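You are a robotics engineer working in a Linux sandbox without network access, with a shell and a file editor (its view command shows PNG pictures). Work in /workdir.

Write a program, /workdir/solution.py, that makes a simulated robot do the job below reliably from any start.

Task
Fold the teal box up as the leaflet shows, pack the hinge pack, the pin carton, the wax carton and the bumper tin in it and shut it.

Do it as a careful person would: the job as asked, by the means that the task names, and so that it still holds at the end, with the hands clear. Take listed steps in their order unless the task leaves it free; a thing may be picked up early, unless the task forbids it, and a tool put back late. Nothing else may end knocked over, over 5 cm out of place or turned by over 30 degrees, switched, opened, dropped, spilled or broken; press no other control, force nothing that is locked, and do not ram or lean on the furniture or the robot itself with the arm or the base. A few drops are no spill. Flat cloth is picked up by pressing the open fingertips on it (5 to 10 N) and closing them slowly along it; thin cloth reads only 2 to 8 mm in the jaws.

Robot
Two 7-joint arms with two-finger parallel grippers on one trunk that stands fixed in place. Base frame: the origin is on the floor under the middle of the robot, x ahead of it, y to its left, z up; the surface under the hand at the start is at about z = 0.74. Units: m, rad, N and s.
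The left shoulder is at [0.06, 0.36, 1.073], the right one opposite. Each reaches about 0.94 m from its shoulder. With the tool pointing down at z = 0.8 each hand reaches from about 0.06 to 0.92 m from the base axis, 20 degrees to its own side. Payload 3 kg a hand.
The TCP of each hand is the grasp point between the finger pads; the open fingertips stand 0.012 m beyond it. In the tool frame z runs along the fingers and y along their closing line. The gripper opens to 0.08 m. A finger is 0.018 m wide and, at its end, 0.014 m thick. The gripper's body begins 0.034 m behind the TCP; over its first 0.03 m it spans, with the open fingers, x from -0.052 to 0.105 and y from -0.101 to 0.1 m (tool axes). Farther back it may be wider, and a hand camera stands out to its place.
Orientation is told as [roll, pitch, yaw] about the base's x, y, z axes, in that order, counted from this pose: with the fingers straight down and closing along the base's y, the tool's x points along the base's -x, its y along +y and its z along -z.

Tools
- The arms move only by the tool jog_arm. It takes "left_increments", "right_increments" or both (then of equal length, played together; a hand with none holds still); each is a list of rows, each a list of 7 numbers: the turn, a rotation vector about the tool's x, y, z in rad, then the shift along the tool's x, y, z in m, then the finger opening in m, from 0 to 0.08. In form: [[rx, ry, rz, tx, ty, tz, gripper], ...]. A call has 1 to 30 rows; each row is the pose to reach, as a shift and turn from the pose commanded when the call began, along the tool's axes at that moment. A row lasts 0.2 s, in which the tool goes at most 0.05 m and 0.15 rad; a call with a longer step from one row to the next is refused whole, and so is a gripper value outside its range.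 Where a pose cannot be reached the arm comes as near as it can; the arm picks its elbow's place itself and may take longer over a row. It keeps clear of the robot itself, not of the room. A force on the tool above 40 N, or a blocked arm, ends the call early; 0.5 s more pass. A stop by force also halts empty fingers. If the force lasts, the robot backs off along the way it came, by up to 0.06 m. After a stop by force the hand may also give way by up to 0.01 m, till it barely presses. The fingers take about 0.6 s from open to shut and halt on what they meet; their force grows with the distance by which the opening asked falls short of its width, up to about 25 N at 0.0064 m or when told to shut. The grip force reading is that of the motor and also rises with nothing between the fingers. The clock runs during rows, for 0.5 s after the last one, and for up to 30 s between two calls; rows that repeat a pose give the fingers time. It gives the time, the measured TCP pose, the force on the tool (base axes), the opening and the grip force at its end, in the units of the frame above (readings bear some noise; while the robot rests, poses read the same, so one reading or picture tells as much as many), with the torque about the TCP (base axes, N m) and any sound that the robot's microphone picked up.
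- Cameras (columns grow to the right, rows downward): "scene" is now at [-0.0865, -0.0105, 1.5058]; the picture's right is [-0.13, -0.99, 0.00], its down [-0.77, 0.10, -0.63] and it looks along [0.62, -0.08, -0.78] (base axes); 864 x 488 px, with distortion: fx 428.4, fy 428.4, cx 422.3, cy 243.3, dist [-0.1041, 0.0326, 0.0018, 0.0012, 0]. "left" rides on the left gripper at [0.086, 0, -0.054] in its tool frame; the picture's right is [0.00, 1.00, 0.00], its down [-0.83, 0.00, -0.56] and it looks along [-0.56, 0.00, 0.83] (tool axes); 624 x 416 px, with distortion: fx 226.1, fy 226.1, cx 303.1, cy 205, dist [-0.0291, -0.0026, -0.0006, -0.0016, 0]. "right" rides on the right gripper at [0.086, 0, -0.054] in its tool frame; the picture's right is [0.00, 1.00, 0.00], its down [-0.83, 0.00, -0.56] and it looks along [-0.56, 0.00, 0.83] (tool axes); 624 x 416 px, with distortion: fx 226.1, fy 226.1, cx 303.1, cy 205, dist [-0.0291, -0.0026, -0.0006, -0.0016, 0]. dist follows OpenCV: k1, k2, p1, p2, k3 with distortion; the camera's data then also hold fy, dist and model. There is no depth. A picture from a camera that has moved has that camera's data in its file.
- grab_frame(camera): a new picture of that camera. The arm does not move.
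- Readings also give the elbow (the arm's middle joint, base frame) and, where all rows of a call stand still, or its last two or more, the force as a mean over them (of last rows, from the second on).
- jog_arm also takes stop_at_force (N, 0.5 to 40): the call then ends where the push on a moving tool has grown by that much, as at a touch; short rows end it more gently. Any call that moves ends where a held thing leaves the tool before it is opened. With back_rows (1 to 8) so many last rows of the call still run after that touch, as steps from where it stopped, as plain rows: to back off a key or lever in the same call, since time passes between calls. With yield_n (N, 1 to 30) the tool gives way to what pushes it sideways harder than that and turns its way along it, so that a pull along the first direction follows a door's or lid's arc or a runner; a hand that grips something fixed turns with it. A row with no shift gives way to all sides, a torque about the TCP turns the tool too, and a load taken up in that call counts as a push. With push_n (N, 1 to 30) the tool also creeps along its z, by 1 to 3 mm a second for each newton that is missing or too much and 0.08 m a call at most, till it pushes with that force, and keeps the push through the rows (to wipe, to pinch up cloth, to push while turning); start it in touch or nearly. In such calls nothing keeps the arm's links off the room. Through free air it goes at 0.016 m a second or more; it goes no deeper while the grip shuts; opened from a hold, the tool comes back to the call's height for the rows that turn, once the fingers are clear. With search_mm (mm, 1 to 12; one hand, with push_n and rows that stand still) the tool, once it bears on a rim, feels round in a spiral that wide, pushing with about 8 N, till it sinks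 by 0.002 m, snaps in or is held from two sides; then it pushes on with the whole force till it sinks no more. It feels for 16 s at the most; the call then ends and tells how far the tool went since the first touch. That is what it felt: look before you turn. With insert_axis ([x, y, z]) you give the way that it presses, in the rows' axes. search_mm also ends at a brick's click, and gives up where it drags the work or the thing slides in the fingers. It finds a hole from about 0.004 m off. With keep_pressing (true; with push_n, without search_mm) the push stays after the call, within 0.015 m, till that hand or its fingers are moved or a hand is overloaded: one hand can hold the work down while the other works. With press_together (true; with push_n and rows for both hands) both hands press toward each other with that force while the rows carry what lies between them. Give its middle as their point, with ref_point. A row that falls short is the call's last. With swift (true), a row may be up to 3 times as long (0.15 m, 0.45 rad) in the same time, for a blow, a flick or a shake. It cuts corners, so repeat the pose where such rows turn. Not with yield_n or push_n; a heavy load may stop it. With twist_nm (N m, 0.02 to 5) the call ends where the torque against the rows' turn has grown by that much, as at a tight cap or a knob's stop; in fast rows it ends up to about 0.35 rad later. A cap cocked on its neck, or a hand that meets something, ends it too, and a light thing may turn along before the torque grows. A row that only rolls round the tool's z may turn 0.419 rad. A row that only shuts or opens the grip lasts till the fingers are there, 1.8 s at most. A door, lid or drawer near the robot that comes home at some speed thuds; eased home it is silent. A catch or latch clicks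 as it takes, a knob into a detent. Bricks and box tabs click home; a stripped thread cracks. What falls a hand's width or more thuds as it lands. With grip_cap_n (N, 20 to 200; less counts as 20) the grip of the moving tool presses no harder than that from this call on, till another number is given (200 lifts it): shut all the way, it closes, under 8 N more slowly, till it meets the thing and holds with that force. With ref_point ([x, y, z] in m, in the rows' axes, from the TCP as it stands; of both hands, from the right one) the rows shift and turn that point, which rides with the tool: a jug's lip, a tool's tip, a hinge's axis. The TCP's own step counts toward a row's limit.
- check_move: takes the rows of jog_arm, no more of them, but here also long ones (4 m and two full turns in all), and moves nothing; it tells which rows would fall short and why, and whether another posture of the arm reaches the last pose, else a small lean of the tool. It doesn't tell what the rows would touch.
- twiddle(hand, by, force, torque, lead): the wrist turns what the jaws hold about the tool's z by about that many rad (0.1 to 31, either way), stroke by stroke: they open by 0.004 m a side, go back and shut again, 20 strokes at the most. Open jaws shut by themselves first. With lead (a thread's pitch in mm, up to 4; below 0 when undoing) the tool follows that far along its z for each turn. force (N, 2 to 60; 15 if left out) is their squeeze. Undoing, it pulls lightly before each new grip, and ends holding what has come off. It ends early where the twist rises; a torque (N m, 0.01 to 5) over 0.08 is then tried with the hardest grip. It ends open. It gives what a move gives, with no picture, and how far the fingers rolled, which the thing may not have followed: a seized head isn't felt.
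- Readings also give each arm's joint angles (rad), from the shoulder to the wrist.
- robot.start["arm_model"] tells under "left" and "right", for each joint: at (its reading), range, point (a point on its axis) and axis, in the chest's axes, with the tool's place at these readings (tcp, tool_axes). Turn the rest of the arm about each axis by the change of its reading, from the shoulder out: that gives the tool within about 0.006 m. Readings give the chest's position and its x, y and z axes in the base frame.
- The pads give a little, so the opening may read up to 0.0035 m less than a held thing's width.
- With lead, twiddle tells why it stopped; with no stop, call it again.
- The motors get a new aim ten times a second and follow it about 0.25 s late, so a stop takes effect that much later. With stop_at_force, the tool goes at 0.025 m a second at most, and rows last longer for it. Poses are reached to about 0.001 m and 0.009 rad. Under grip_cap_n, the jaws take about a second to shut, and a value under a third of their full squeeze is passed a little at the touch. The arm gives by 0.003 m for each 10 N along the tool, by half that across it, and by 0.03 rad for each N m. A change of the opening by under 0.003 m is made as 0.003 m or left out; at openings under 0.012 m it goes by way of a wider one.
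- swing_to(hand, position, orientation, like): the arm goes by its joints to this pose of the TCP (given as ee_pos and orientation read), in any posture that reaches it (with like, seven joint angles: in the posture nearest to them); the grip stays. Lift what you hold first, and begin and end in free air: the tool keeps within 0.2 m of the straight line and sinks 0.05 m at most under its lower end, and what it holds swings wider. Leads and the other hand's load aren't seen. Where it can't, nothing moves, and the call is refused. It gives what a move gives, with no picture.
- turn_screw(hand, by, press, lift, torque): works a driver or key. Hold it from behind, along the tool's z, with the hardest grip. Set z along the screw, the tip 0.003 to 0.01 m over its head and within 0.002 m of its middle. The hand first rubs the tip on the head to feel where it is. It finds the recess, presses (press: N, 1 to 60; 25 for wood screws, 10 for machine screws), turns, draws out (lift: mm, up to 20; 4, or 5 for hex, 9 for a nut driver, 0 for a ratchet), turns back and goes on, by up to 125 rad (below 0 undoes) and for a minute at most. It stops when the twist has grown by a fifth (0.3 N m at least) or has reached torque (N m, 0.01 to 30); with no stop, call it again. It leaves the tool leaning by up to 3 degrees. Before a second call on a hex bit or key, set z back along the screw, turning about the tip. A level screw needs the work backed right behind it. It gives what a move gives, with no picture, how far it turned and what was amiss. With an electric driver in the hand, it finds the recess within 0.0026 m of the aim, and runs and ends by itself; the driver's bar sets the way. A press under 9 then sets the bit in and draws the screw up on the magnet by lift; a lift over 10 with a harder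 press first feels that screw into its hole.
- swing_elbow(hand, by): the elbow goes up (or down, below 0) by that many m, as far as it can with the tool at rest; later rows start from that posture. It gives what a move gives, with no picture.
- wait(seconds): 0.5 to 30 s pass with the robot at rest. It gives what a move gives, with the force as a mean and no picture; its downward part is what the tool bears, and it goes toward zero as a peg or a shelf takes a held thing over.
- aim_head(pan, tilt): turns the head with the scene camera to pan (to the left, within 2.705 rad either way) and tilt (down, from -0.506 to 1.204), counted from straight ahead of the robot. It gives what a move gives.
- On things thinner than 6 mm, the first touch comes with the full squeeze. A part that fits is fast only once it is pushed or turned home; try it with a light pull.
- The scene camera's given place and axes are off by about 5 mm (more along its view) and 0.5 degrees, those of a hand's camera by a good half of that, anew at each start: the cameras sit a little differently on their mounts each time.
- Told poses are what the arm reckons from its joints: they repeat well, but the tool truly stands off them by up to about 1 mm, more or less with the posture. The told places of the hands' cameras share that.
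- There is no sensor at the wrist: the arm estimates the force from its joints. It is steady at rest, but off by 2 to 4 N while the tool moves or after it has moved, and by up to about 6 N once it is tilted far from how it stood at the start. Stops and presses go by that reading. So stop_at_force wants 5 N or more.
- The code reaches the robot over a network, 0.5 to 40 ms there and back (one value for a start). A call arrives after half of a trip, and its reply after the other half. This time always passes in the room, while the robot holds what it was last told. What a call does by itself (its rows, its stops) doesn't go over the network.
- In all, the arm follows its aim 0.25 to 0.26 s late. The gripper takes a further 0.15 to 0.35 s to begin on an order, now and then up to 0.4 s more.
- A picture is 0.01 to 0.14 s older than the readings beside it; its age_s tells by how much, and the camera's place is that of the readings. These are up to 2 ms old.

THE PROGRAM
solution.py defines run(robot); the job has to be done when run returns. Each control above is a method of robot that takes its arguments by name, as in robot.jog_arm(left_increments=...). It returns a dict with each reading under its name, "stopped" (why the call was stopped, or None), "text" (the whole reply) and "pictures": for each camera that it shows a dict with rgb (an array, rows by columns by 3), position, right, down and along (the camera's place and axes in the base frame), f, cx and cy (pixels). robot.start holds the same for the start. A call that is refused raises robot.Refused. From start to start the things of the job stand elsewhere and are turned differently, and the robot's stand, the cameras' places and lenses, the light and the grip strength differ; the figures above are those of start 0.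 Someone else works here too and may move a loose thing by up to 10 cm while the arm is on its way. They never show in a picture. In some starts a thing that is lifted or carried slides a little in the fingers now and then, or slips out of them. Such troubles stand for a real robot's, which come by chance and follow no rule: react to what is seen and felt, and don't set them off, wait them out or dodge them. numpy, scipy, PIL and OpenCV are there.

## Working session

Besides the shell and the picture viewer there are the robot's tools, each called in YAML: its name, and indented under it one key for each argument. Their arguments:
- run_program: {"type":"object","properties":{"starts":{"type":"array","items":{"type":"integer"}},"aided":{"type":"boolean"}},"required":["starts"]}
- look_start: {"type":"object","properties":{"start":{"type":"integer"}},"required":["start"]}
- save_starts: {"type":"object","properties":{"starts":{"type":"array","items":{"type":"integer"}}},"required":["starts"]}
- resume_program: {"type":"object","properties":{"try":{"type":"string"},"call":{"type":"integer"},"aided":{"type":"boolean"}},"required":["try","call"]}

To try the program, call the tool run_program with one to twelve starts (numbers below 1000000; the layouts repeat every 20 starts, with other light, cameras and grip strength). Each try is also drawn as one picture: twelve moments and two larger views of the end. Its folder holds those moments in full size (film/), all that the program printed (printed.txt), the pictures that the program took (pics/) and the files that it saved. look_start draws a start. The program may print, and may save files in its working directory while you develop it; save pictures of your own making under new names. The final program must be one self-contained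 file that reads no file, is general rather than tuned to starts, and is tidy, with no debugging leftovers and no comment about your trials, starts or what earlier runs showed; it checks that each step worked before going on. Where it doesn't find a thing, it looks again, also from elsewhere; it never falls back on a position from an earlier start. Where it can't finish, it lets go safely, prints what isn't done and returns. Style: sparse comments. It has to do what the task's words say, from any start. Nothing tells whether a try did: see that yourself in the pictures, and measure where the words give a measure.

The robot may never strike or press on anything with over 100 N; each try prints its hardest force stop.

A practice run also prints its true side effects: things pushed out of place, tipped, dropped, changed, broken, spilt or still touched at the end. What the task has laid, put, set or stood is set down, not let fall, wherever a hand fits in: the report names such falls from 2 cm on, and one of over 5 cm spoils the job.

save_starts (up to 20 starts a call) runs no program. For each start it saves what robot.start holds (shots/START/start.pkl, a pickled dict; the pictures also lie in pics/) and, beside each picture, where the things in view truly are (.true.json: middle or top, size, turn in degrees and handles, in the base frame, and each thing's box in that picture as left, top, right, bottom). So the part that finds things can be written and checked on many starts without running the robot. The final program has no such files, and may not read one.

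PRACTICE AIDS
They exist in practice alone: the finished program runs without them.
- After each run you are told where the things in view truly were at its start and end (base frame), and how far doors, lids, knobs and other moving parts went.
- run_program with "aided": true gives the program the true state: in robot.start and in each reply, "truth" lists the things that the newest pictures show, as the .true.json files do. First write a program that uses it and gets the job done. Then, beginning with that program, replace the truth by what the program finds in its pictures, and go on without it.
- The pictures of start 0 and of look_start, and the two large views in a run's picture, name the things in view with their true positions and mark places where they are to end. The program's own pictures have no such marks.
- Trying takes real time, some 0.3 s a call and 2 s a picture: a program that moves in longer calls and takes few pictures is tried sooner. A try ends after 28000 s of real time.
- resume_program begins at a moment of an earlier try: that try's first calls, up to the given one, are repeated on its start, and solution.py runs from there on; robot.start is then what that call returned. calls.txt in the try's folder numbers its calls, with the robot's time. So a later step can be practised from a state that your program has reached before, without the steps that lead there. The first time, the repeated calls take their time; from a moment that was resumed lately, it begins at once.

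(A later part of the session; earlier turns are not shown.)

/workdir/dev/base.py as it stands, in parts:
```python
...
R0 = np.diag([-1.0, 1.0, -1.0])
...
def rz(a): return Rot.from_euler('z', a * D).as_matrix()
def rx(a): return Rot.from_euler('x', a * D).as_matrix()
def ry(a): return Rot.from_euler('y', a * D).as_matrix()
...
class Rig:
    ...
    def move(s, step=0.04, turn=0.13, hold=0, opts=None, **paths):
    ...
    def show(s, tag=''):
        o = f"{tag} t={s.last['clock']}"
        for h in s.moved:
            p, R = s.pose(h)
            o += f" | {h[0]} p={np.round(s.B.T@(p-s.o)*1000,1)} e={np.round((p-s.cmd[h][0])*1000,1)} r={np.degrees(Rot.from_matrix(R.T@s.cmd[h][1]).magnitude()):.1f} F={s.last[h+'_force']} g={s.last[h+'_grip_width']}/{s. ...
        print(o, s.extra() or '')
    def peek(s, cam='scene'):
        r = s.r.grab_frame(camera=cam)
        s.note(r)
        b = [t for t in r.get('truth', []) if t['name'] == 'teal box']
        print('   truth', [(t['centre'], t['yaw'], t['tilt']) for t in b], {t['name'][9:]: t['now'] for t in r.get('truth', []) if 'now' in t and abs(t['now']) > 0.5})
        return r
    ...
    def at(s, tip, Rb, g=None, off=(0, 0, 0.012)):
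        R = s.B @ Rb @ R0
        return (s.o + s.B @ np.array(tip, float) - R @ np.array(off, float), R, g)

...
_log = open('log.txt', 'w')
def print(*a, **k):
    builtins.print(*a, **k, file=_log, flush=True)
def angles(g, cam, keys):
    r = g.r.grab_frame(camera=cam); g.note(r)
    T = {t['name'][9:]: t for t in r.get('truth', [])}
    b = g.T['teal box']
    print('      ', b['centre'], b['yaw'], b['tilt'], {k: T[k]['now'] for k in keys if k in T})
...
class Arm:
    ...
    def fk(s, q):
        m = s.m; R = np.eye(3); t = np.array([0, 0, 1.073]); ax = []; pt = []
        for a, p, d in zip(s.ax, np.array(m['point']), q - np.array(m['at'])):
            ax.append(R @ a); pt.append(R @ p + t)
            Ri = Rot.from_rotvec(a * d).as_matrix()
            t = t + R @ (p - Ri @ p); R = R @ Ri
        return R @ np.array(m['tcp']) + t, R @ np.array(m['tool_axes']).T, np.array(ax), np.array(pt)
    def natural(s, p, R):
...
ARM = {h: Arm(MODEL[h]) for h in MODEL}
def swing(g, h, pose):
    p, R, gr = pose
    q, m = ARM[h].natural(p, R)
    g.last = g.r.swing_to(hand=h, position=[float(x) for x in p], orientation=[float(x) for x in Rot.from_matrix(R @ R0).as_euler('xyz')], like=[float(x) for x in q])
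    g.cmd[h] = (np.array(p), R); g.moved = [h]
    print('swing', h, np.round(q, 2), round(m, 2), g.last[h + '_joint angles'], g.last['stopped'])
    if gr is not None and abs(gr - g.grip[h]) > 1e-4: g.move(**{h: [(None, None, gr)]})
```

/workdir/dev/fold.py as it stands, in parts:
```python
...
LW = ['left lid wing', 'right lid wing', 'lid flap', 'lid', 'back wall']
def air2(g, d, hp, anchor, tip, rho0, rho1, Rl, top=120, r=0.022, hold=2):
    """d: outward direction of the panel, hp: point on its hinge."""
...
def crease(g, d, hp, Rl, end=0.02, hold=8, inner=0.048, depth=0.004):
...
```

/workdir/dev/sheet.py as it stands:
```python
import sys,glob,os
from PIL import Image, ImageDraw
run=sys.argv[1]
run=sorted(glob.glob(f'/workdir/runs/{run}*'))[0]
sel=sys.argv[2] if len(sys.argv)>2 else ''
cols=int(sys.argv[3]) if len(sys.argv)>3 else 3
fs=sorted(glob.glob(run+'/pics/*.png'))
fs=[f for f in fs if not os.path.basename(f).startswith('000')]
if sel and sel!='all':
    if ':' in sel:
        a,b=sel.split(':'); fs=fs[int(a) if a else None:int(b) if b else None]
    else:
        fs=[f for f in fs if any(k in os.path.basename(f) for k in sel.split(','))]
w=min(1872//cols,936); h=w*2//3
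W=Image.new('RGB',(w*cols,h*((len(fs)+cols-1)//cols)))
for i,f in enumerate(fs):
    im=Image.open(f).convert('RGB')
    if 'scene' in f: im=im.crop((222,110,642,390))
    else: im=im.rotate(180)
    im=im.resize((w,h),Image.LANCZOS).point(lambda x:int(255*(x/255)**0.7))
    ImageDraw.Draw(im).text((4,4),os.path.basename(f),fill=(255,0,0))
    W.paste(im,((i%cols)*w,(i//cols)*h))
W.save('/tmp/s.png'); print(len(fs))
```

```bash
cd /workdir; ls runs/039*; for r in 039 040 042; do f=$(ls runs/$r*/*.py 2>/dev/null | head -1); [ -n "$f" ] && sed -n '/^def run/,$p' $f; done; head -12 runs/040*/log.txt | cut -c1-200
```

```text
calls.txt
film
film.png
log.txt
pics
printed.txt
solution.py
def run(robot):
    g = Rig(robot); g.moved = ['right']; g.grip['left'] = 0.04; g.grip['right'] = 0.03
    g.B = rz(0); g.o = np.array([0.475, -0.204, 0.74]); at = g.at
    g.T['teal box'] = dict(centre=[0.476, -0.204, 0.741], yaw=0, tilt=0)
    tip = np.array([0.03, -0.083, 0.006])
    g.move(right=[at(tip - [0, 0, 0.002], I)], step=0.002)
    g.move(right=[(None, None, 0)], hold=3); g.show('grip')
    g.move(left=[at((0, 0.3, 0.38), L, 0.08)])
    g.move(right=[at(tip + [0, 0, 0.03], I), at(tip + [0, 0, 0.2], I)], step=0.02); g.peek()
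    air2(g, (-1, 0, 0), (-0.0922, 0.23, -0.008), (-0.05, 0.23, 0.25), tip, 40, 0, L)
    air2(g, (1, 0, 0), (0.0922, 0.23, -0.008), (0.02, 0.23, 0.25), tip, 55, 10, L)
    air2(g, (0, 1, 0), (0, 0.2986, -0.012), (0, 0.24, 0.33), tip, 40, 0, I)
    g.move(left=[at((0, 0.33, 0.42), I)])
    g.move(right=[at(tip + [0, 0, 0.15], I), at(tip + [0, 0, 0.02], I)], step=0.02)
    g.move(right=[at(tip, I)], step=0.004); g.show('set')
    g.move(right=[(None, None, 0.04)], hold=3)
    g.move(right=[at(tip + [0, 0, 0.1], I)]); locate(g)
def run(robot):
    g = Rig(robot); g.moved = ['right']; g.grip['left'] = 0.06; g.grip['right'] = 0.0
    g.B = rz(0); g.o = np.array([0.476, -0.204, 0.74]); at = g.at
    g.T['teal box'] = dict(centre=[0.476, -0.204, 0.741], yaw=0, tilt=0)
    crease(g, (0, 1, 0), (0, 0.2986, 0), I, end=0.016)
    crease(g, (-1, 0, 0), (-0.0922, 0.22, 0), L, end=0.024)
    crease(g, (1, 0, 0), (0.0922, 0.22, 0), L, end=0.02)
    g.peek()
def run(robot):
    g = Rig(robot); g.moved = ['right']; g.grip['left'] = 0.064; g.grip['right'] = 0.0
    g.B = rz(0); g.o = np.array([0.476, -0.204, 0.74]); at = g.at
    g.T['teal box'] = dict(centre=[0.476, -0.204, 0.741], yaw=0, tilt=0)
    tip = np.array([0.03, -0.083, 0.006])
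    g.move(left=[at((0, 0.3, 0.35), L, 0.08), at((0, 0.65, 0.38), I, 0.08)])
    tip_back(g, tip)
    g.peek()
pin t=389.0 | l p=[ -0.4 283.6  27.6] e=[-0.4 -2.6  3. ] r=1.0 F=[-2.6, 2.7, 9.1] g=0.0796/0.1 
       [0.477, -0.204, 0.742] 0.0 0 {'left lid wing': 66.0, 'right lid wing': 66.1, 'lid flap': 67.6, 'lid': 0.0, 'back wall': 0.3}
crease t=390.6 | l p=[  0.  274.6  29. ] e=[ 0.  -1.7  3.1] r=0.9 F=[-0.7, 4.8, 9.2] g=0.0636/0.1 
       [0.477, -0.204, 0.742] 0.0 0 {'left lid wing': 66.0, 'right lid wing': 66.1, 'lid flap': 84.0, 'lid': 0.2, 'back wall': 0.2}
crease t=392.2 | l p=[  0.1 265.6  28.5] e=[ 0.1 -1.3  3.1] r=0.8 F=[-0.6, 7.2, 8.8] g=0.0469/0.1 
       [0.477, -0.204, 0.742] 0.0 0 {'left lid wing': 66.0, 'right lid wing': 66.1, 'lid flap': 109.3, 'lid': 0.2, 'back wall': 0.2}
crease t=393.8 | l p=[  0.1 259.4  25.7] e=[ 0.1 -0.2  3.5] r=0.5 F=[-1.8, 8.0, 11.6] g=0.0313/0.1 
       [0.477, -0.204, 0.742] 0.0 0 {'left lid wing': 66.0, 'right lid wing': 66.1, 'lid flap': 138.5, 'lid': 0.2, 'back wall': 0.2}
crease t=395.4 | l p=[  0.  252.2  22.6] e=[ 0.  -0.1  3.7] r=0.4 F=[-1.6, 9.1, 10.7] g=0.0147/0.1 
       [0.477, -0.205, 0.742] 0.0 0 {'left lid wing': 66.0, 'right lid wing': 66.1, 'lid flap': 162.0, 'lid': 0.1, 'back wall': 0.3}
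       [0.477, -0.206, 0.742] 0.0 0 {'left lid wing': 66.0, 'right lid wing': 66.1, 'lid flap': 96.5, 'lid': 0.0, 'back wall': 0.4}
       [0.476, -0.204, 0.742] 0.0 0 {'left lid wing': 66.0, 'right lid wing': 66.1, 'lid flap': 96.5, 'lid': 0.0}
```

```bash
cd /tmp && cat > /tmp/k1.py <<'E'
exec(open('/workdir/dev/base.py').read().replace("def print(","def print_(") )
def unit(a): return np.array([0, np.cos(a * D), np.sin(a * D)])
def segs(h,q):
    P,Q,ax,pt=ARM[h].fk(q)
    pts=[pt[0],pt[2],pt[3],pt[4],pt[6],P-Q[:,2]*0.08]
    return np.vstack([np.linspace(a,b,8) for a,b in zip(pts,pts[1:])])
def contact(th,s=0.128,d=0.03):
    b=min(90,th*0.86) if th<105 else 90
    return np.array([0,0.0865,0.0015])+0.0491*unit(b)+s*unit(th)+d*unit(th+90)
for (x,y,yaw,sl) in [(0.48,-0.1,0,1),(0.48,-0.1,0,-1),(0.48,-0.16,0,1),(0.48,-0.16,0,-1),(0.5,-0.1,90,1),(0.52,-0.05,90,1),(0.5,-0.1,45,1),(0.5,-0.15,45,1),(0.5,-0.15,30,1),(0.46,-0.1,-90,-1),(0.46,-0.15,-45,-1),(0.46,-0.2,-90,-1)]:
    B=rz(yaw); o=np.array([x,y,0.74]); out=[]
    for th in (41,90,130,158):
        qs={};ms=[]
        for h,s in (('left',sl),('right',-sl)):
            R=B@ry(s*30)@rz(180 if s>0 else 0)@R0
            p=o+B@(contact(th)+[s*0.1015,0,0])-R[:,2]*0.012
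            q,m=ARM[h].natural(p,R); qs[h]=segs(h,q); ms.append(m)
        d=np.linalg.norm(qs['left'][:,None]-qs['right'][None],axis=2)
        out.append(f'{ms[0]:.2f}/{ms[1]:.2f}/{d.min():.2f}')
    print(x,y,yaw,sl,out)
E
python /tmp/k1.py
```

```text
0.48 -0.1 0 1 ['0.81/0.17/0.26', '0.94/0.26/0.27', '0.60/-0.61/0.27', '-0.24/-1.23/0.26']
0.48 -0.1 0 -1 ['0.02/0.69/0.27', '0.26/0.92/0.26', '0.16/0.79/0.26', '0.05/0.75/0.26']
0.48 -0.16 0 1 ['0.89/0.12/0.27', '0.76/0.24/0.27', '-1.23/-1.51/0.26', '-1.96/-1.27/0.27']
0.48 -0.16 0 -1 ['0.05/0.87/0.27', '0.28/0.84/0.26', '0.23/0.72/0.25', '0.15/0.68/0.26']
0.5 -0.1 90 1 ['0.34/-3.07/0.28', '0.56/0.31/0.30', '0.81/0.58/0.29', '0.93/0.70/0.30']
0.52 -0.05 90 1 ['0.26/0.05/0.29', '0.53/0.40/0.29', '0.79/0.68/0.29', '0.91/0.80/0.30']
0.5 -0.1 45 1 ['0.60/0.06/0.29', '1.06/0.23/0.29', '1.07/0.38/0.30', '0.90/0.49/0.30']
0.5 -0.15 45 1 ['0.67/-2.83/0.26', '1.15/0.12/0.29', '0.99/0.30/0.30', '0.81/0.42/0.29']
0.5 -0.15 30 1 ['0.92/0.19/0.30', '1.15/0.25/0.29', '0.81/0.34/0.29', '0.60/0.19/0.29']
0.46 -0.1 -90 -1 ['1.12/1.07/0.30', '0.82/0.60/0.30', '0.62/0.35/0.29', '0.64/0.35/0.30']
0.46 -0.15 -45 -1 ['0.62/0.97/0.30', '0.47/1.08/0.29', '0.48/0.81/0.29', '0.25/0.75/0.30']
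0.46 -0.2 -90 -1 ['0.99/1.07/0.29', '1.01/0.59/0.29', '0.82/0.33/0.30', '0.85/0.30/0.30']
```

```bash
cd /workdir; cat >> dev/fold.py <<'E'

def squeeze_pose(g, s, th, back, w, gr=0, sa=0.128, d=0.028, lean=30, out=0):
    P = np.array([0, 0.0865, 0.0015]) + 0.0491 * unit(back) + sa * unit(th) + (d * np.sin(w * D) - 0.0015 * np.cos(w * D)) * unit(th + 90)
    P[0] = s * (0.0922 + d * np.cos(w * D) + 0.0015 * np.sin(w * D) + out)
    return g.at(P, ry(s * lean) @ rz(180 if s > 0 else 0), gr, off=(-0.009, 0, 0.012))
E
cat dev/base.py dev/fold.py > solution.py; cat >> solution.py <<'E'

def run(robot):
    g = Rig(robot); g.moved = ['right']; g.grip['left'] = 0.04; g.grip['right'] = 0.03
    g.B = rz(0); g.o = np.array([0.475, -0.204, 0.74]); at = g.at
    g.T['teal box'] = dict(centre=[0.476, -0.204, 0.741], yaw=0, tilt=0)
    tip = np.array([0.03, -0.083, 0.006])
    g.move(right=[at(tip - [0, 0, 0.002], I)], step=0.002)
    g.move(right=[(None, None, 0)], hold=3); g.show('grip')
    g.move(left=[at((0, 0.3, 0.38), L, 0.08)])
    g.move(right=[at(tip + [0, 0, 0.03], I), at(tip + [0, 0, 0.2], I)], step=0.02)
    air2(g, (-1, 0, 0), (-0.0922, 0.23, -0.008), (-0.05, 0.23, 0.25), tip, 40, 0, L, top=92, hold=0.5)
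    air2(g, (1, 0, 0), (0.0922, 0.23, -0.008), (0.02, 0.23, 0.25), tip, 55, 10, L, top=92, hold=0.5)
    air2(g, (0, 1, 0), (0, 0.2986, -0.012), (0, 0.24, 0.33), tip, 40, 0, I)
    g.move(left=[at((0, 0.33, 0.42), I)])
    g.move(right=[at(tip + [0, 0, 0.15], I), at(tip + [0, 0, 0.02], I)], step=0.02)
    g.move(right=[at(tip, I)], step=0.004); g.show('set')
    crease(g, (0, 1, 0), (0, 0.2986, 0), I, end=0.016)
    g.move(left=[at((0, 0.3, 0.35), I, 0.08), at((0, 0.65, 0.38), I, 0.08)])
    e = np.array([0, 0.0865, 0.0015])
    def tray(t): return at(e + rx(-t) @ (tip - e) + [0, 0, 0.001 * min(1, t / 10)], rx(-t))
    g.move(right=[tray(t) for t in np.linspace(0, 93, 20)]); g.show('tipped'); g.r.wait(seconds=8); angles(g, 'right', LW)
    g.move(right=[tray(t) for t in np.linspace(93, 0, 20)]); angles(g, 'right', LW)
    g.move(right=[at(tip + [0, 0, 0.04], I)])
    g.o = np.array([0.5, -0.11, 0.74]); g.B = rz(40)
    g.move(right=[at(tip + [0, 0, 0.04], I), at(tip + [0, 0, 0.01], I)], step=0.02, turn=0.08)
    g.move(right=[at(tip, I)], step=0.003)
    g.move(right=[(None, None, 0.03)], hold=3)
    g.move(right=[at(tip + [0, 0, 0.1], I), at((-0.1, -0.15, 0.25), I)])
    g.peek('right'); g.peek()
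E
grep -v "^ *$" solution.py | wc -l
```

```text
411
```

resume_program:
  try: "038_start19"
  call: 180
  aided: true

```text
start 19: the program ran to its end; ended at 438 s after 75 calls; force stops 0; side effects: none; picture: runs/049_start19/film.png
truly, at the start (base frame, m): teal box middle [0.463, -0.129, 0.741], turned 2.0 degrees; hinge pack middle [0.762, -0.076, 0.75], turned -93.0 degrees; teal box inside top [0.463, -0.127, 0.743], turned 2.0 degrees; pin carton middle [0.67, 0.16, 0.75], turned -141.0 degrees; wax carton middle [0.761, 0.145, 0.749], turned -106.0 degrees; bumper tin middle [0.653, -0.069, 0.75], turned -151.0 degrees; leaflet middle [0.504, 0.347, 0.873], turned 2.0 degrees; teal box right lid wing middle [0.565, 0.096, 0.741], turned to 0.0 degrees (shut 90.0, open 0.0); teal box right front ear middle [0.588, -0.236, 0.741], turned to -0.0 degrees (shut 90.0, open 0.0); teal box lid flap middle [0.451, 0.19, 0.741], turned to 0.0 degrees (shut 90.0, open 0.0); teal box lid middle [0.455, 0.089, 0.741], turned to 0.0 degrees (shut 90.0, open 0.0); teal box inner wall middle [0.47, -0.295, 0.741], turned to -0.0 degrees (shut 90.0, open 0.0); teal box wall top middle [0.469, -0.268, 0.741], turned to -0.0 degrees (shut 90.0, open 0.0); teal box right back ear middle [0.58, -0.013, 0.741], turned to 0.0 degrees (shut 90.0, open 0.0); teal box front wall middle [0.467, -0.24, 0.741], turned to -0.0 degrees (shut 90.0, open 0.0); teal box right side middle [0.584, -0.124, 0.741], turned to 0.0 degrees (shut 90.0, open 0.0)
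truly, at the end (base frame, m): teal box middle [0.502, -0.109, 0.741], turned 40.0 degrees; hinge pack middle [0.762, -0.076, 0.75], turned -93.0 degrees; teal box inside top [0.501, -0.107, 0.743], turned 40.0 degrees; pin carton middle [0.67, 0.16, 0.75], turned -141.0 degrees; wax carton middle [0.761, 0.145, 0.749], turned -106.0 degrees; bumper tin middle [0.653, -0.069, 0.75], turned -151.0 degrees; teal box wall top middle [0.556, -0.173, 0.791], turned to 81.0 degrees (shut 90.0, open 0.0); teal box front wall middle [0.558, -0.176, 0.766], turned to 89.5 degrees (shut 90.0, open 0.0); teal box inner wall middle [0.553, -0.17, 0.767], turned to 98.0 degrees (shut 90.0, open 0.0); teal box left side middle [0.428, -0.171, 0.766], turned to 88.9 degrees (shut 90.0, open 0.0); leaflet middle [0.504, 0.347, 0.873], turned 2.0 degrees; teal box left back ear middle [0.394, -0.087, 0.766], turned to 84.3 degrees (shut 90.0, open 0.0); teal box right side middle [0.577, -0.047, 0.766], turned to 88.9 degrees (shut 90.0, open 0.0); teal box left lid wing middle [0.309, -0.04, 0.84], turned to 47.1 degrees (shut 90.0, open 0.0); teal box back wall middle [0.434, -0.027, 0.756], turned to 36.4 degrees (shut 90.0, open 0.0); teal box right back ear middle [0.501, 0.002, 0.766], turned to 84.3 degrees (shut 90.0, open 0.0)
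truly, parts that move: teal box right lid wing turns from 90 (shut) to 0 (open) degrees: 0 at the start, -0.1 to 91 on the way, 41.7 at the end; teal box right front ear turns from 90 (shut) to 0 (open) degrees: -0 at the start, -1.9 to 135.3 on the way, 90 at the end; teal box lid flap turns from 90 (shut) to 0 (open) degrees: 0 at the start, 0 to 160.3 on the way, 95.3 at the end; teal box lid turns from 90 (shut) to 0 (open) degrees: 0 at the start, -1.2 to 8.9 on the way, 8.3 at the end; teal box inner wall turns from 90 (shut) to 0 (open) degrees: -0 at the start, -11.5 to 108.2 on the way, 98 at the end; teal box wall top turns from 90 (shut) to 0 (open) degrees: -0 at the start, -11.1 to 98.6 on the way, 81 at the end; teal box right back ear turns from 90 (shut) to 0 (open) degrees: 0 at the start, -0.6 to 134.6 on the way, 84.3 at the end; teal box front wall turns from 90 (shut) to 0 (open) degrees: -0 at the start, -8.8 to 91.1 on the way, 89.5 at the end
```

```bash
cd /workdir; ls runs | tail -2; cut -c1-200 runs/049*/log.txt | tail -22; tail -2 runs/049*/calls.txt; python dev/sheet.py 049 -2: 2
```

```text
048_start19
049_start19
folded t=366.4 | l p=[  1.2 223.2 361.2] e=[1.2 0.2 1.8] r=0.8 F=[-0.6, 2.9, 0.8] g=0.0029/37.0 | r p=[  30.  -141.4  360. ] e=[0.  0.2 0. ] r=0.6 F=[1.5, -1.9, -1.0] g=0.0094/37.2 
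       [0.476, -0.262, 1.081] 0.0 2 {'left lid wing': 47.2, 'right lid wing': 41.7, 'lid flap': 121.9, 'lid': 1.6, 'back wall': -2.0}
   truth [([0.476, -0.262, 1.081], 0.0, 2)] {'lid flap': 121.9, 'front wall': 89.5, 'inner wall': 93.8, 'right front ear': 89.6, 'wall top': 86.8, 'lid': 1.6, 'right side': 89.0, 'left lid wing': 47.2
       [0.476, -0.261, 1.082] 0.0 1 {'left lid wing': 47.2, 'lid flap': 67.4, 'lid': -0.5}
set t=381.1 | r p=[ 29.8 -83.1  18.7] e=[-0.2 -0.1  0.7] r=0.3 F=[0.0, -0.3, 1.5] g=0.0094/36.4 
pin t=385.5 | l p=[  0.3 286.   27.8] e=[ 0.3 -0.2  3.2] r=0.6 F=[-2.7, 4.0, 9.1] g=0.0793/0.0 
       [0.476, -0.204, 0.742] 0.0 0 {'left lid wing': 47.2, 'right lid wing': 41.7, 'lid flap': 67.4, 'lid': 0.0}
crease t=387.1 | l p=[  0.1 276.9  29.2] e=[0.1 0.6 3.3] r=0.5 F=[-0.5, 7.6, 8.4] g=0.0631/0.1 
       [0.476, -0.204, 0.742] 0.0 0 {'left lid wing': 47.2, 'right lid wing': 41.7, 'lid flap': 81.6, 'lid': 0.1}
crease t=388.7 | l p=[  0.2 268.2  28.8] e=[0.2 1.3 3.4] r=0.3 F=[-1.4, 9.4, 10.5] g=0.0471/0.2 
       [0.476, -0.204, 0.742] 0.0 0 {'left lid wing': 47.2, 'right lid wing': 41.7, 'lid flap': 106.3, 'lid': 0.0}
crease t=390.2 | l p=[  0.5 261.3  25.9] e=[0.5 1.7 3.7] r=0.3 F=[-0.1, 9.8, 11.2] g=0.0311/0.0 
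       [0.476, -0.204, 0.742] 0.0 0 {'left lid wing': 47.2, 'right lid wing': 41.7, 'lid flap': 135.5, 'lid': 0.0}
crease t=391.8 | l p=[  0.5 254.1  22.7] e=[0.5 1.8 3.8] r=0.4 F=[-2.6, 9.2, 10.1] g=0.0153/0.0 
       [0.476, -0.204, 0.742] 0.0 0 {'left lid wing': 47.2, 'right lid wing': 41.7, 'lid flap': 160.3, 'lid': 0.0, 'back wall': 0.2}
       [0.477, -0.206, 0.742] 0.0 0 {'left lid wing': 47.2, 'right lid wing': 41.7, 'lid flap': 95.3, 'lid': 0.0}
       [0.476, -0.203, 0.742] 0.0 0 {'left lid wing': 47.2, 'right lid wing': 41.7, 'lid flap': 95.3, 'lid': 0.0}
tipped t=414.2 | r p=[ 29.6 113.7 173.5] e=[-0.4  1.9  2.6] r=0.3 F=[-0.9, 1.5, 3.6] g=0.0095/36.6 
       [0.476, -0.109, 0.828] -1.0 91 {'right lid wing': 41.7, 'lid': 8.7, 'back wall': 90.5}
       [0.477, -0.204, 0.742] 0.0 0 {'right lid wing': 41.7, 'lid': 8.3, 'back wall': 36.5}
   truth [([0.502, -0.109, 0.741], 40.0, 0)] {'wall top': 81.0, 'front wall': 89.5, 'inner wall': 98.0, 'left side': 88.9, 'left back ear': 84.3, 'right side': 88.9, 'left lid wing': 47.1, 'back wall'
   truth [([0.502, -0.109, 0.741], 40.0, 0)] {'wall top': 81.0, 'front wall': 89.5, 'inner wall': 98.0, 'left side': 88.9, 'left back ear': 84.3, 'right side': 88.9, 'left lid wing': 47.1, 'back wall'
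254 437.8 s grab_frame
255 437.9 s grab_frame
2
```

View /tmp/s.png

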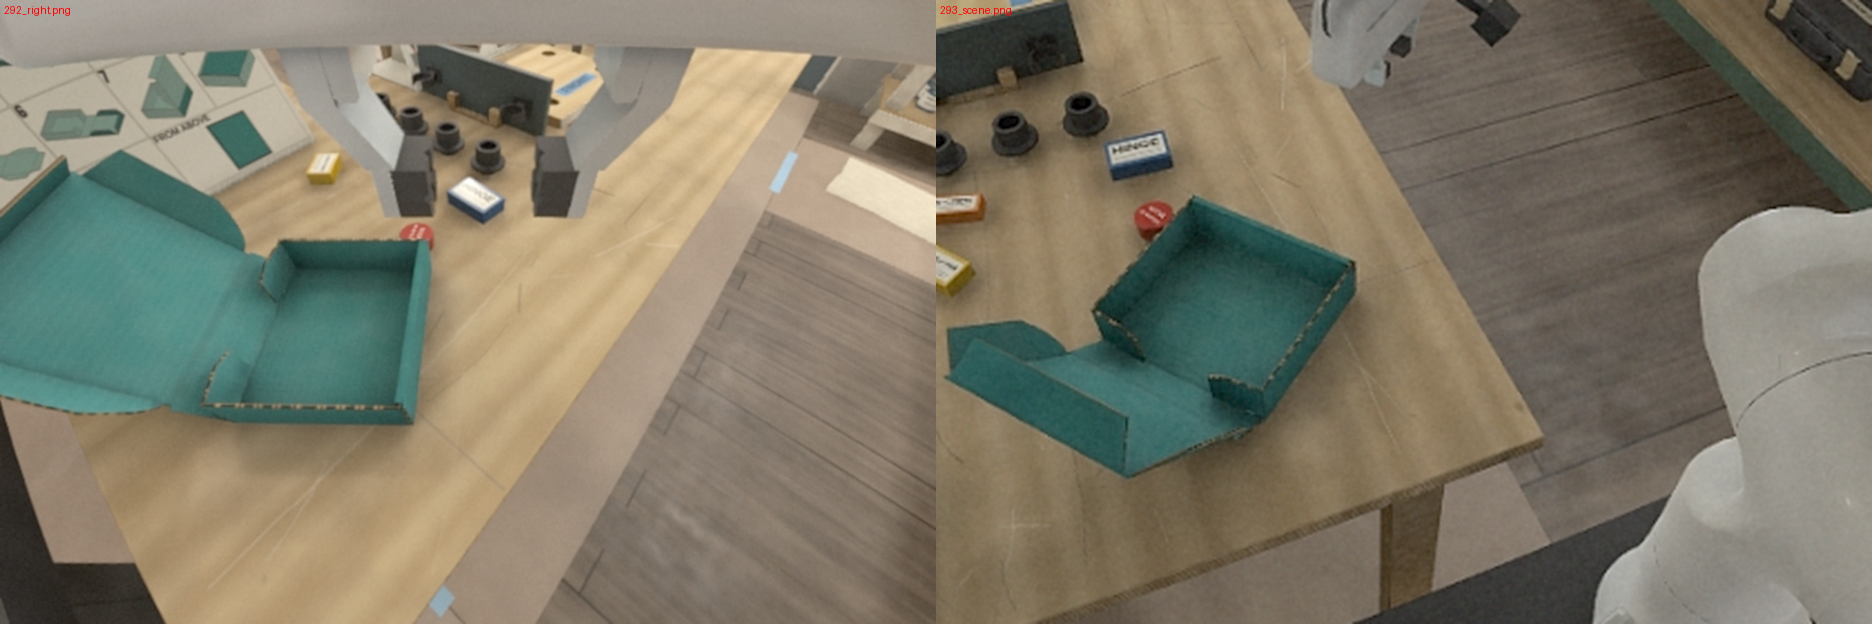

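```bash
cd /workdir; cat dev/base.py dev/fold.py > solution.py; cat >> solution.py <<'E'

def run(robot):
    g = Rig(robot); g.moved = ['right']; g.grip['left'] = 0.08; g.grip['right'] = 0.03
    g.B = rz(40); g.o = np.array([0.502, -0.109, 0.74]); at = g.at
    g.T['teal box'] = dict(centre=[0.502, -0.109, 0.741], yaw=40, tilt=0)
    S = dict(left=1, right=-1)
    def both(th, w, **k): return {h: [squeeze_pose(g, s, th, min(90, 36.5 + (th - 45) * 0.87), w, d=0.032, **k)] for h, s in S.items()}
    for h in S:
        p, R, _ = both(45, 45, out=0.04)[h][0]
        swing(g, h, (p + [0, 0, 0.1], R, 0))
    g.move(**both(45, 45, out=0.04)); g.show('ready'); g.peek()
    for w in (45, 60, 75, 85, 93):
        if not g.move(step=0.006, **both(45, w)): return
        g.show('w%d' % w); angles(g, 'left', LW)
    g.peek()
    for th in (55, 70, 85, 100, 112, 122, 130, 138, 146, 154, 160):
        if not g.move(step=0.008, **both(th, 93)): return
        g.show('th%d' % th); angles(g, 'left', LW)
    g.peek()
    g.move(step=0.003, **both(160, 93, out=0.015)); g.peek()
    g.move(**{h: [(g.cmd[h][0] + [0, 0, 0.12] + g.B @ [0.05 * s, 0, 0], None, None)] for h, s in S.items()}); g.peek()
E
```

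```text
(no output)
```

resume_program:
  try: "049_start19"
  call: 255
  aided: true

```text
start 19: the program ran to its end; ended at 476 s after 44 calls; force stops 0; side effects: none; picture: runs/050_start19/film.png
truly, at the start (base frame, m): teal box middle [0.463, -0.129, 0.741], turned 2.0 degrees; hinge pack middle [0.762, -0.076, 0.75], turned -93.0 degrees; teal box inside top [0.463, -0.127, 0.743], turned 2.0 degrees; pin carton middle [0.67, 0.16, 0.75], turned -141.0 degrees; wax carton middle [0.761, 0.145, 0.749], turned -106.0 degrees; bumper tin middle [0.653, -0.069, 0.75], turned -151.0 degrees; leaflet middle [0.504, 0.347, 0.873], turned 2.0 degrees; teal box right lid wing middle [0.565, 0.096, 0.741], turned to 0.0 degrees (shut 90.0, open 0.0); teal box right front ear middle [0.588, -0.236, 0.741], turned to -0.0 degrees (shut 90.0, open 0.0); teal box lid flap middle [0.451, 0.19, 0.741], turned to 0.0 degrees (shut 90.0, open 0.0); teal box lid middle [0.455, 0.089, 0.741], turned to 0.0 degrees (shut 90.0, open 0.0); teal box inner wall middle [0.47, -0.295, 0.741], turned to -0.0 degrees (shut 90.0, open 0.0); teal box wall top middle [0.469, -0.268, 0.741], turned to -0.0 degrees (shut 90.0, open 0.0); teal box right back ear middle [0.58, -0.013, 0.741], turned to 0.0 degrees (shut 90.0, open 0.0); teal box front wall middle [0.467, -0.24, 0.741], turned to -0.0 degrees (shut 90.0, open 0.0); teal box right side middle [0.584, -0.124, 0.741], turned to 0.0 degrees (shut 90.0, open 0.0)
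truly, at the end (base frame, m): teal box middle [0.701, -0.342, 0.741], turned 41.0 degrees; hinge pack middle [0.762, -0.076, 0.75], turned -93.0 degrees; teal box inside top [0.7, -0.34, 0.743], turned 41.0 degrees; pin carton middle [0.67, 0.16, 0.75], turned -141.0 degrees; wax carton middle [0.761, 0.145, 0.749], turned -106.0 degrees; bumper tin middle [0.653, -0.069, 0.75], turned -151.0 degrees; teal box right lid wing middle [0.661, -0.134, 0.833], turned to 47.6 degrees (shut 90.0, open 0.0); teal box left lid wing middle [0.502, -0.271, 0.833], turned to 47.2 degrees (shut 90.0, open 0.0); teal box lid flap middle [0.546, -0.162, 0.888], turned to 95.1 degrees (shut 90.0, open 0.0); teal box lid middle [0.577, -0.198, 0.821], turned to 8.6 degrees (shut 90.0, open 0.0); leg socket middle [0.845, -0.03, 0.76], turned 0.0 degrees; teal box right back ear middle [0.697, -0.231, 0.767], turned to 83.3 degrees (shut 90.0, open 0.0); teal box left back ear middle [0.592, -0.322, 0.767], turned to 83.3 degrees (shut 90.0, open 0.0); leg socket middle [0.845, 0.056, 0.76], turned 0.0 degrees; teal box back wall middle [0.631, -0.26, 0.755], turned to 31.9 degrees (shut 90.0, open 0.0); leg socket middle [0.845, 0.142, 0.76], turned 0.0 degrees
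truly, parts that move: teal box right lid wing turns from 90 (shut) to 0 (open) degrees: 0 at the start, -0.1 to 91 on the way, 47.6 at the end; teal box right front ear turns from 90 (shut) to 0 (open) degrees: -0 at the start, -0 to 90 on the way, 89.6 at the end; teal box lid flap turns from 90 (shut) to 0 (open) degrees: 0 at the start, 0 to 160.3 on the way, 95.1 at the end; teal box lid turns from 90 (shut) to 0 (open) degrees: 0 at the start, -1.2 to 13.5 on the way, 8.6 at the end; teal box inner wall turns from 90 (shut) to 0 (open) degrees: -0 at the start, -0 to 99.5 on the way, 98 at the end; teal box wall top turns from 90 (shut) to 0 (open) degrees: -0 at the start, -0 to 87.4 on the way, 81 at the end; teal box right back ear turns from 90 (shut) to 0 (open) degrees: 0 at the start, 0 to 90 on the way, 83.3 at the end; teal box front wall turns from 90 (shut) to 0 (open) degrees: -0 at the start, -0 to 90.5 on the way, 89.5 at the end
```

```bash
cd /workdir; cut -c1-230 runs/050*/log.txt; tail -1 runs/050*/calls.txt; python dev/sheet.py 050 scene 3
```

```text
swing left [ 0.29  0.1   0.    2.18  0.46  1.21 -2.4 ] 0.86 [0.251, 0.098, 0.035, 2.176, 0.452, 1.213, -2.393] None
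swing right [ 0.96 -0.68  0.    3.04 -0.59  0.23  0.8 ] -2.59 [1.401, -0.717, -0.553, 3.033, -1.204, 0.471, 1.208] None
ready t=452.4 | l p=[169.3 201.6 142.6] e=[-0.5 -0.   0.2] r=0.3 F=[1.5, 1.0, -0.8] g=0.0/27.0 | r p=[-169.   201.5  142.9] e=[0.3 0.6 0.5] r=0.3 F=[0.5, -0.2, 0.6] g=0.0/26.4 
   truth [([0.502, -0.109, 0.741], 40.0, 0)] {'right lid wing': 41.7, 'left lid wing': 47.1, 'lid flap': 95.1, 'lid': 8.3, 'right back ear': 84.3, 'left back ear': 84.3, 'back wall': 36.4, 'left side': 88.9, 'right side': 88.9}
w45 t=454.4 | l p=[130.5 201.3 142.6] e=[0.6 0.6 0.2] r=0.3 F=[4.3, 2.7, -1.3] g=0.0/27.8 | r p=[-129.7  201.   142.4] e=[ 0.2 -0.2  0. ] r=0.2 F=[-1.4, -2.4, -0.2] g=0.0/26.2 
       [0.503, -0.11, 0.742] 40.0 0 {'left lid wing': 56.9, 'right lid wing': 54.2, 'lid flap': 95.1, 'lid': 8.4, 'back wall': 34.3}
w60 t=455.4 | l p=[124.  197.5 145.8] e=[ 0.4  0.5 -0.4] r=0.3 F=[2.6, 3.0, -1.8] g=0.0/27.8 | r p=[-122.7  197.2  146.2] e=[0.5 0.2 0. ] r=0.2 F=[-2.0, -1.3, -0.7] g=0.0/27.0 
       [0.503, -0.11, 0.742] 40.0 0 {'left lid wing': 68.0, 'right lid wing': 64.8, 'lid flap': 95.1, 'lid': 8.5, 'back wall': 34.5}
w75 t=456.4 | l p=[116.4 195.2 149.5] e=[0.3 0.7 0.8] r=0.3 F=[3.5, 4.6, -0.1] g=0.0/27.4 | r p=[-115.6  194.8  148.5] e=[ 0.1 -0.  -0.2] r=0.2 F=[-3.1, -2.1, -0.4] g=0.0/26.6 
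       [0.504, -0.109, 0.742] 41.0 0 {'left lid wing': 77.8, 'right lid wing': 76.4, 'lid flap': 95.1, 'lid': 8.6, 'back wall': 35.1}
w85 t=457.2 | l p=[111.9 195.  150.1] e=[0.6 1.8 0.5] r=0.3 F=[4.8, 2.8, 0.6] g=0.0/27.4 | r p=[-110.6  194.6  149.4] e=[-0.6  0.2 -0.2] r=0.1 F=[-4.0, -3.7, -0.3] g=0.0/27.2 
       [0.511, -0.109, 0.745] 43.0 2 {'left lid wing': 82.3, 'right lid wing': 84.1, 'lid flap': 95.1, 'lid': 8.8, 'back wall': 35.2}
w93 t=458.0 | l p=[109.1 194.1 150.1] e=[2.3 2.3 0.3] r=0.5 F=[8.6, 5.6, -1.4] g=0.0/27.4 | r p=[-107.2  193.8  149.6] e=[-1.  -0.9 -0.2] r=0.1 F=[-6.1, -7.4, 0.4] g=0.0/27.2 
       [0.51, -0.111, 0.742] 41.0 0 {'left lid wing': 73.5, 'right lid wing': 76.2, 'lid flap': 95.1, 'lid': 10.9, 'back wall': 43.3}
   truth [([0.51, -0.111, 0.742], 41.0, 0)] {'right lid wing': 76.1, 'lid flap': 95.1, 'lid': 10.9, 'right back ear': 85.3, 'back wall': 43.3, 'right side': 88.9, 'left side': 88.9, 'wall top': 81.0, 'inner wall': 98.0, 'front wal
th55 t=459.4 | l p=[109.2 168.1 166.2] e=[2.7 2.1 0.7] r=0.5 F=[9.2, 7.5, -2.5] g=0.0/27.9 | r p=[-107.5  168.5  165.4] e=[-1.5 -0.9 -0.1] r=0.1 F=[-5.9, -6.1, 0.2] g=0.0/26.4 
       [0.524, -0.128, 0.749] 41.0 4 {'right lid wing': 73.7, 'lid flap': 95.1, 'lid': 8.1, 'back wall': 42.7}
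th70 t=461.2 | l p=[109.5 126.3 180.5] e=[2.6 2.6 0.1] r=0.5 F=[6.5, 6.2, -0.8] g=0.0/27.2 | r p=[-107.   126.6  180.1] e=[-1.3 -0.3 -0.3] r=0.2 F=[-7.0, -5.6, -0.6] g=0.0/27.1 
       [0.548, -0.156, 0.755] 41.0 8 {'right lid wing': 73.4, 'lid flap': 95.1, 'lid': 7.5, 'back wall': 41.2}
th85 t=463.0 | l p=[109.7  81.9 184.7] e=[2.7 2.8 0.5] r=0.5 F=[7.8, 7.0, -0.8] g=0.0/27.7 | r p=[-107.4   81.1  183.7] e=[-1.  -1.3 -0.5] r=0.3 F=[-4.7, -4.6, -0.3] g=0.0/27.2 
       [0.575, -0.187, 0.756] 41.0 9 {'right lid wing': 72.9, 'lid flap': 95.1, 'lid': 7.7, 'back wall': 41.6}
th100 t=464.8 | l p=[110.2  38.2 177.4] e=[3.  3.3 0.7] r=0.5 F=[6.9, 6.1, -1.5] g=0.0/27.2 | r p=[-106.9   37.8  176.6] e=[-1.  -0.6 -0.1] r=0.3 F=[-6.9, -5.3, -0.5] g=0.0/26.4 
       [0.601, -0.218, 0.751] 41.0 6 {'right lid wing': 71.9, 'lid flap': 95.1, 'lid': 9.3, 'back wall': 45.5}
th112 t=466.2 | l p=[109.2   9.9 163.4] e=[1.9 3.  0.2] r=0.5 F=[6.5, 6.4, -0.1] g=0.0/28.1 | r p=[-107.6    8.5  162.3] e=[-1.2 -1.4 -0.9] r=0.3 F=[-6.5, -5.2, 0.7] g=0.0/27.2 
       [0.617, -0.236, 0.743] 41.0 1 {'right lid wing': 71.7, 'lid flap': 95.1, 'lid': 11.2, 'back wall': 51.4}
th122 t=467.4 | l p=[110.   -8.  148.6] e=[2.9 3.1 0.5] r=0.5 F=[7.1, 7.2, -0.7] g=0.0/27.7 | r p=[-107.2   -8.3  148.2] e=[-1.2 -0.8  0.1] r=0.3 F=[-5.9, -4.4, 1.6] g=0.0/26.4 
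       [0.641, -0.266, 0.742] 41.0 0 {'right lid wing': 71.2, 'lid flap': 95.1, 'lid': 13.5, 'back wall': 41.7}
th130 t=468.6 | l p=[109.5 -19.7 134.4] e=[2.5 2.8 0.4] r=0.5 F=[8.0, 5.4, -2.0] g=0.0/27.4 | r p=[-107.6  -20.3  134. ] e=[-1.4 -1.1  0. ] r=0.3 F=[-6.0, -5.2, 1.6] g=0.0/26.7 
       [0.659, -0.288, 0.742] 41.0 0 {'right lid wing': 70.7, 'lid flap': 95.1, 'lid': 12.8, 'back wall': 35.0}
th138 t=469.7 | l p=[110.2 -29.3 118.7] e=[2.8 3.4 0.4] r=0.5 F=[6.3, 6.8, -0.4] g=0.0/27.5 | r p=[-107.5  -30.7  118.2] e=[-0.9 -1.6 -0.1] r=0.3 F=[-6.0, -4.9, 1.2] g=0.0/26.7 
       [0.676, -0.306, 0.747] 41.0 4 {'right lid wing': 70.0, 'lid flap': 95.1, 'lid': 11.3, 'back wall': 33.0}
th146 t=470.9 | l p=[110.1 -36.6 101.7] e=[2.7 3.4 0.2] r=0.5 F=[7.1, 6.4, 0.3] g=0.0/27.4 | r p=[-107.2  -37.8  101. ] e=[-0.9 -1.1 -0.5] r=0.4 F=[-5.9, -5.6, 1.3] g=0.0/26.6 
       [0.688, -0.32, 0.756] 41.0 10 {'right lid wing': 69.0, 'lid flap': 95.1, 'lid': 10.5, 'back wall': 32.4}
th154 t=472.1 | l p=[110.2 -42.   84.2] e=[3.  3.3 0.4] r=0.5 F=[6.5, 5.7, 1.3] g=0.0/27.6 | r p=[-107.3  -42.7   83.3] e=[-1.  -1.1 -0.5] r=0.3 F=[-5.6, -4.8, 1.1] g=0.0/27.0 
       [0.696, -0.33, 0.765] 41.0 16 {'right lid wing': 67.0, 'lid flap': 95.1, 'lid': 10.3, 'back wall': 32.2}
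th160 t=473.1 | l p=[110.  -44.   70.9] e=[2.8 3.3 0.7] r=0.5 F=[6.0, 5.7, -0.2] g=0.0/27.4 | r p=[-107.   -45.6   69.3] e=[-0.3 -1.4 -0.9] r=0.4 F=[-5.6, -5.6, 0.2] g=0.0/26.6 
       [0.701, -0.335, 0.771] 41.0 20 {'right lid wing': 66.6, 'lid flap': 95.1, 'lid': 9.6, 'back wall': 32.1}
   truth [([0.701, -0.335, 0.771], 41.0, 20)] {'right lid wing': 66.6, 'lid flap': 95.1, 'lid': 9.5, 'right back ear': 83.4, 'left back ear': 83.4, 'back wall': 32.1, 'right side': 88.9, 'left side': 88.9, 'wall top': 81.0}
   truth [([0.701, -0.342, 0.742], 41.0, 1)] {'right lid wing': 47.6, 'lid': 8.6, 'lid flap': 95.1, 'right back ear': 83.3, 'left back ear': 83.3, 'back wall': 31.7, 'right side': 88.9, 'left side': 88.9}
   truth [([0.701, -0.342, 0.741], 41.0, 0)] {'right lid wing': 47.6, 'left lid wing': 47.2, 'lid flap': 95.1, 'lid': 8.6, 'right back ear': 83.3, 'left back ear': 83.3, 'back wall': 31.9}
299 476.3 s grab_frame
6
```

View /tmp/s.png

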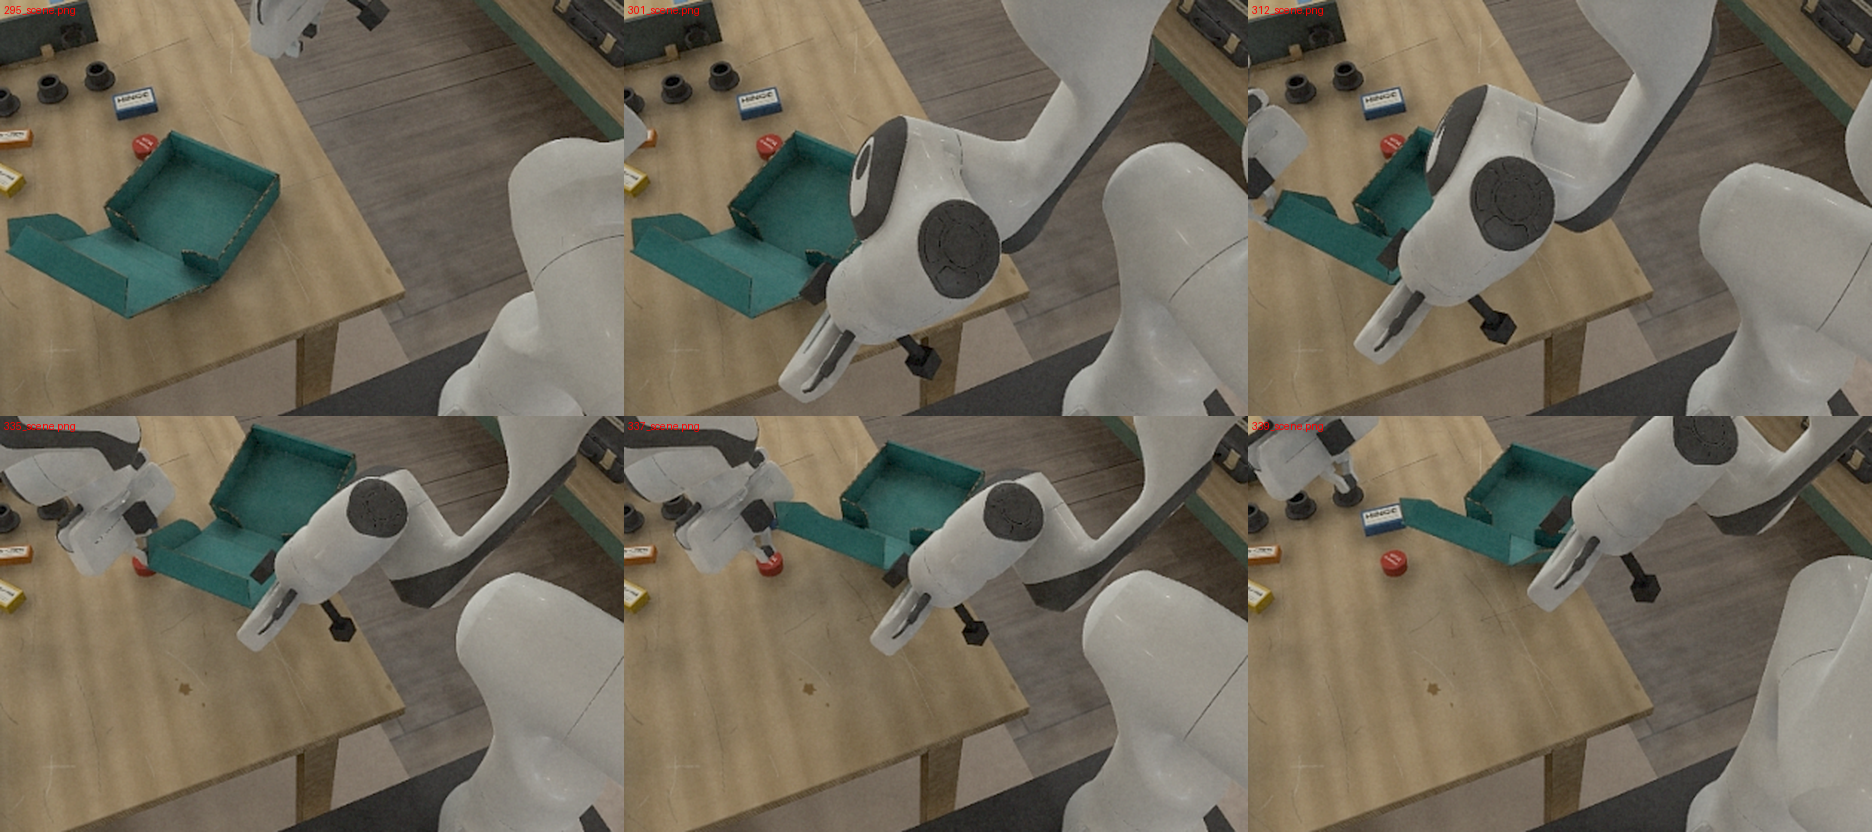

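```bash
cd /workdir; ls runs/050*/pics | grep png | head -12; python dev/sheet.py 050 1:7 3; cp /tmp/s.png /tmp/s2.png
```

```text
295_scene.png
301_scene.png
303_left.png
305_left.png
307_left.png
309_left.png
311_left.png
312_scene.png
314_left.png
316_left.png
318_left.png
320_left.png
6
```

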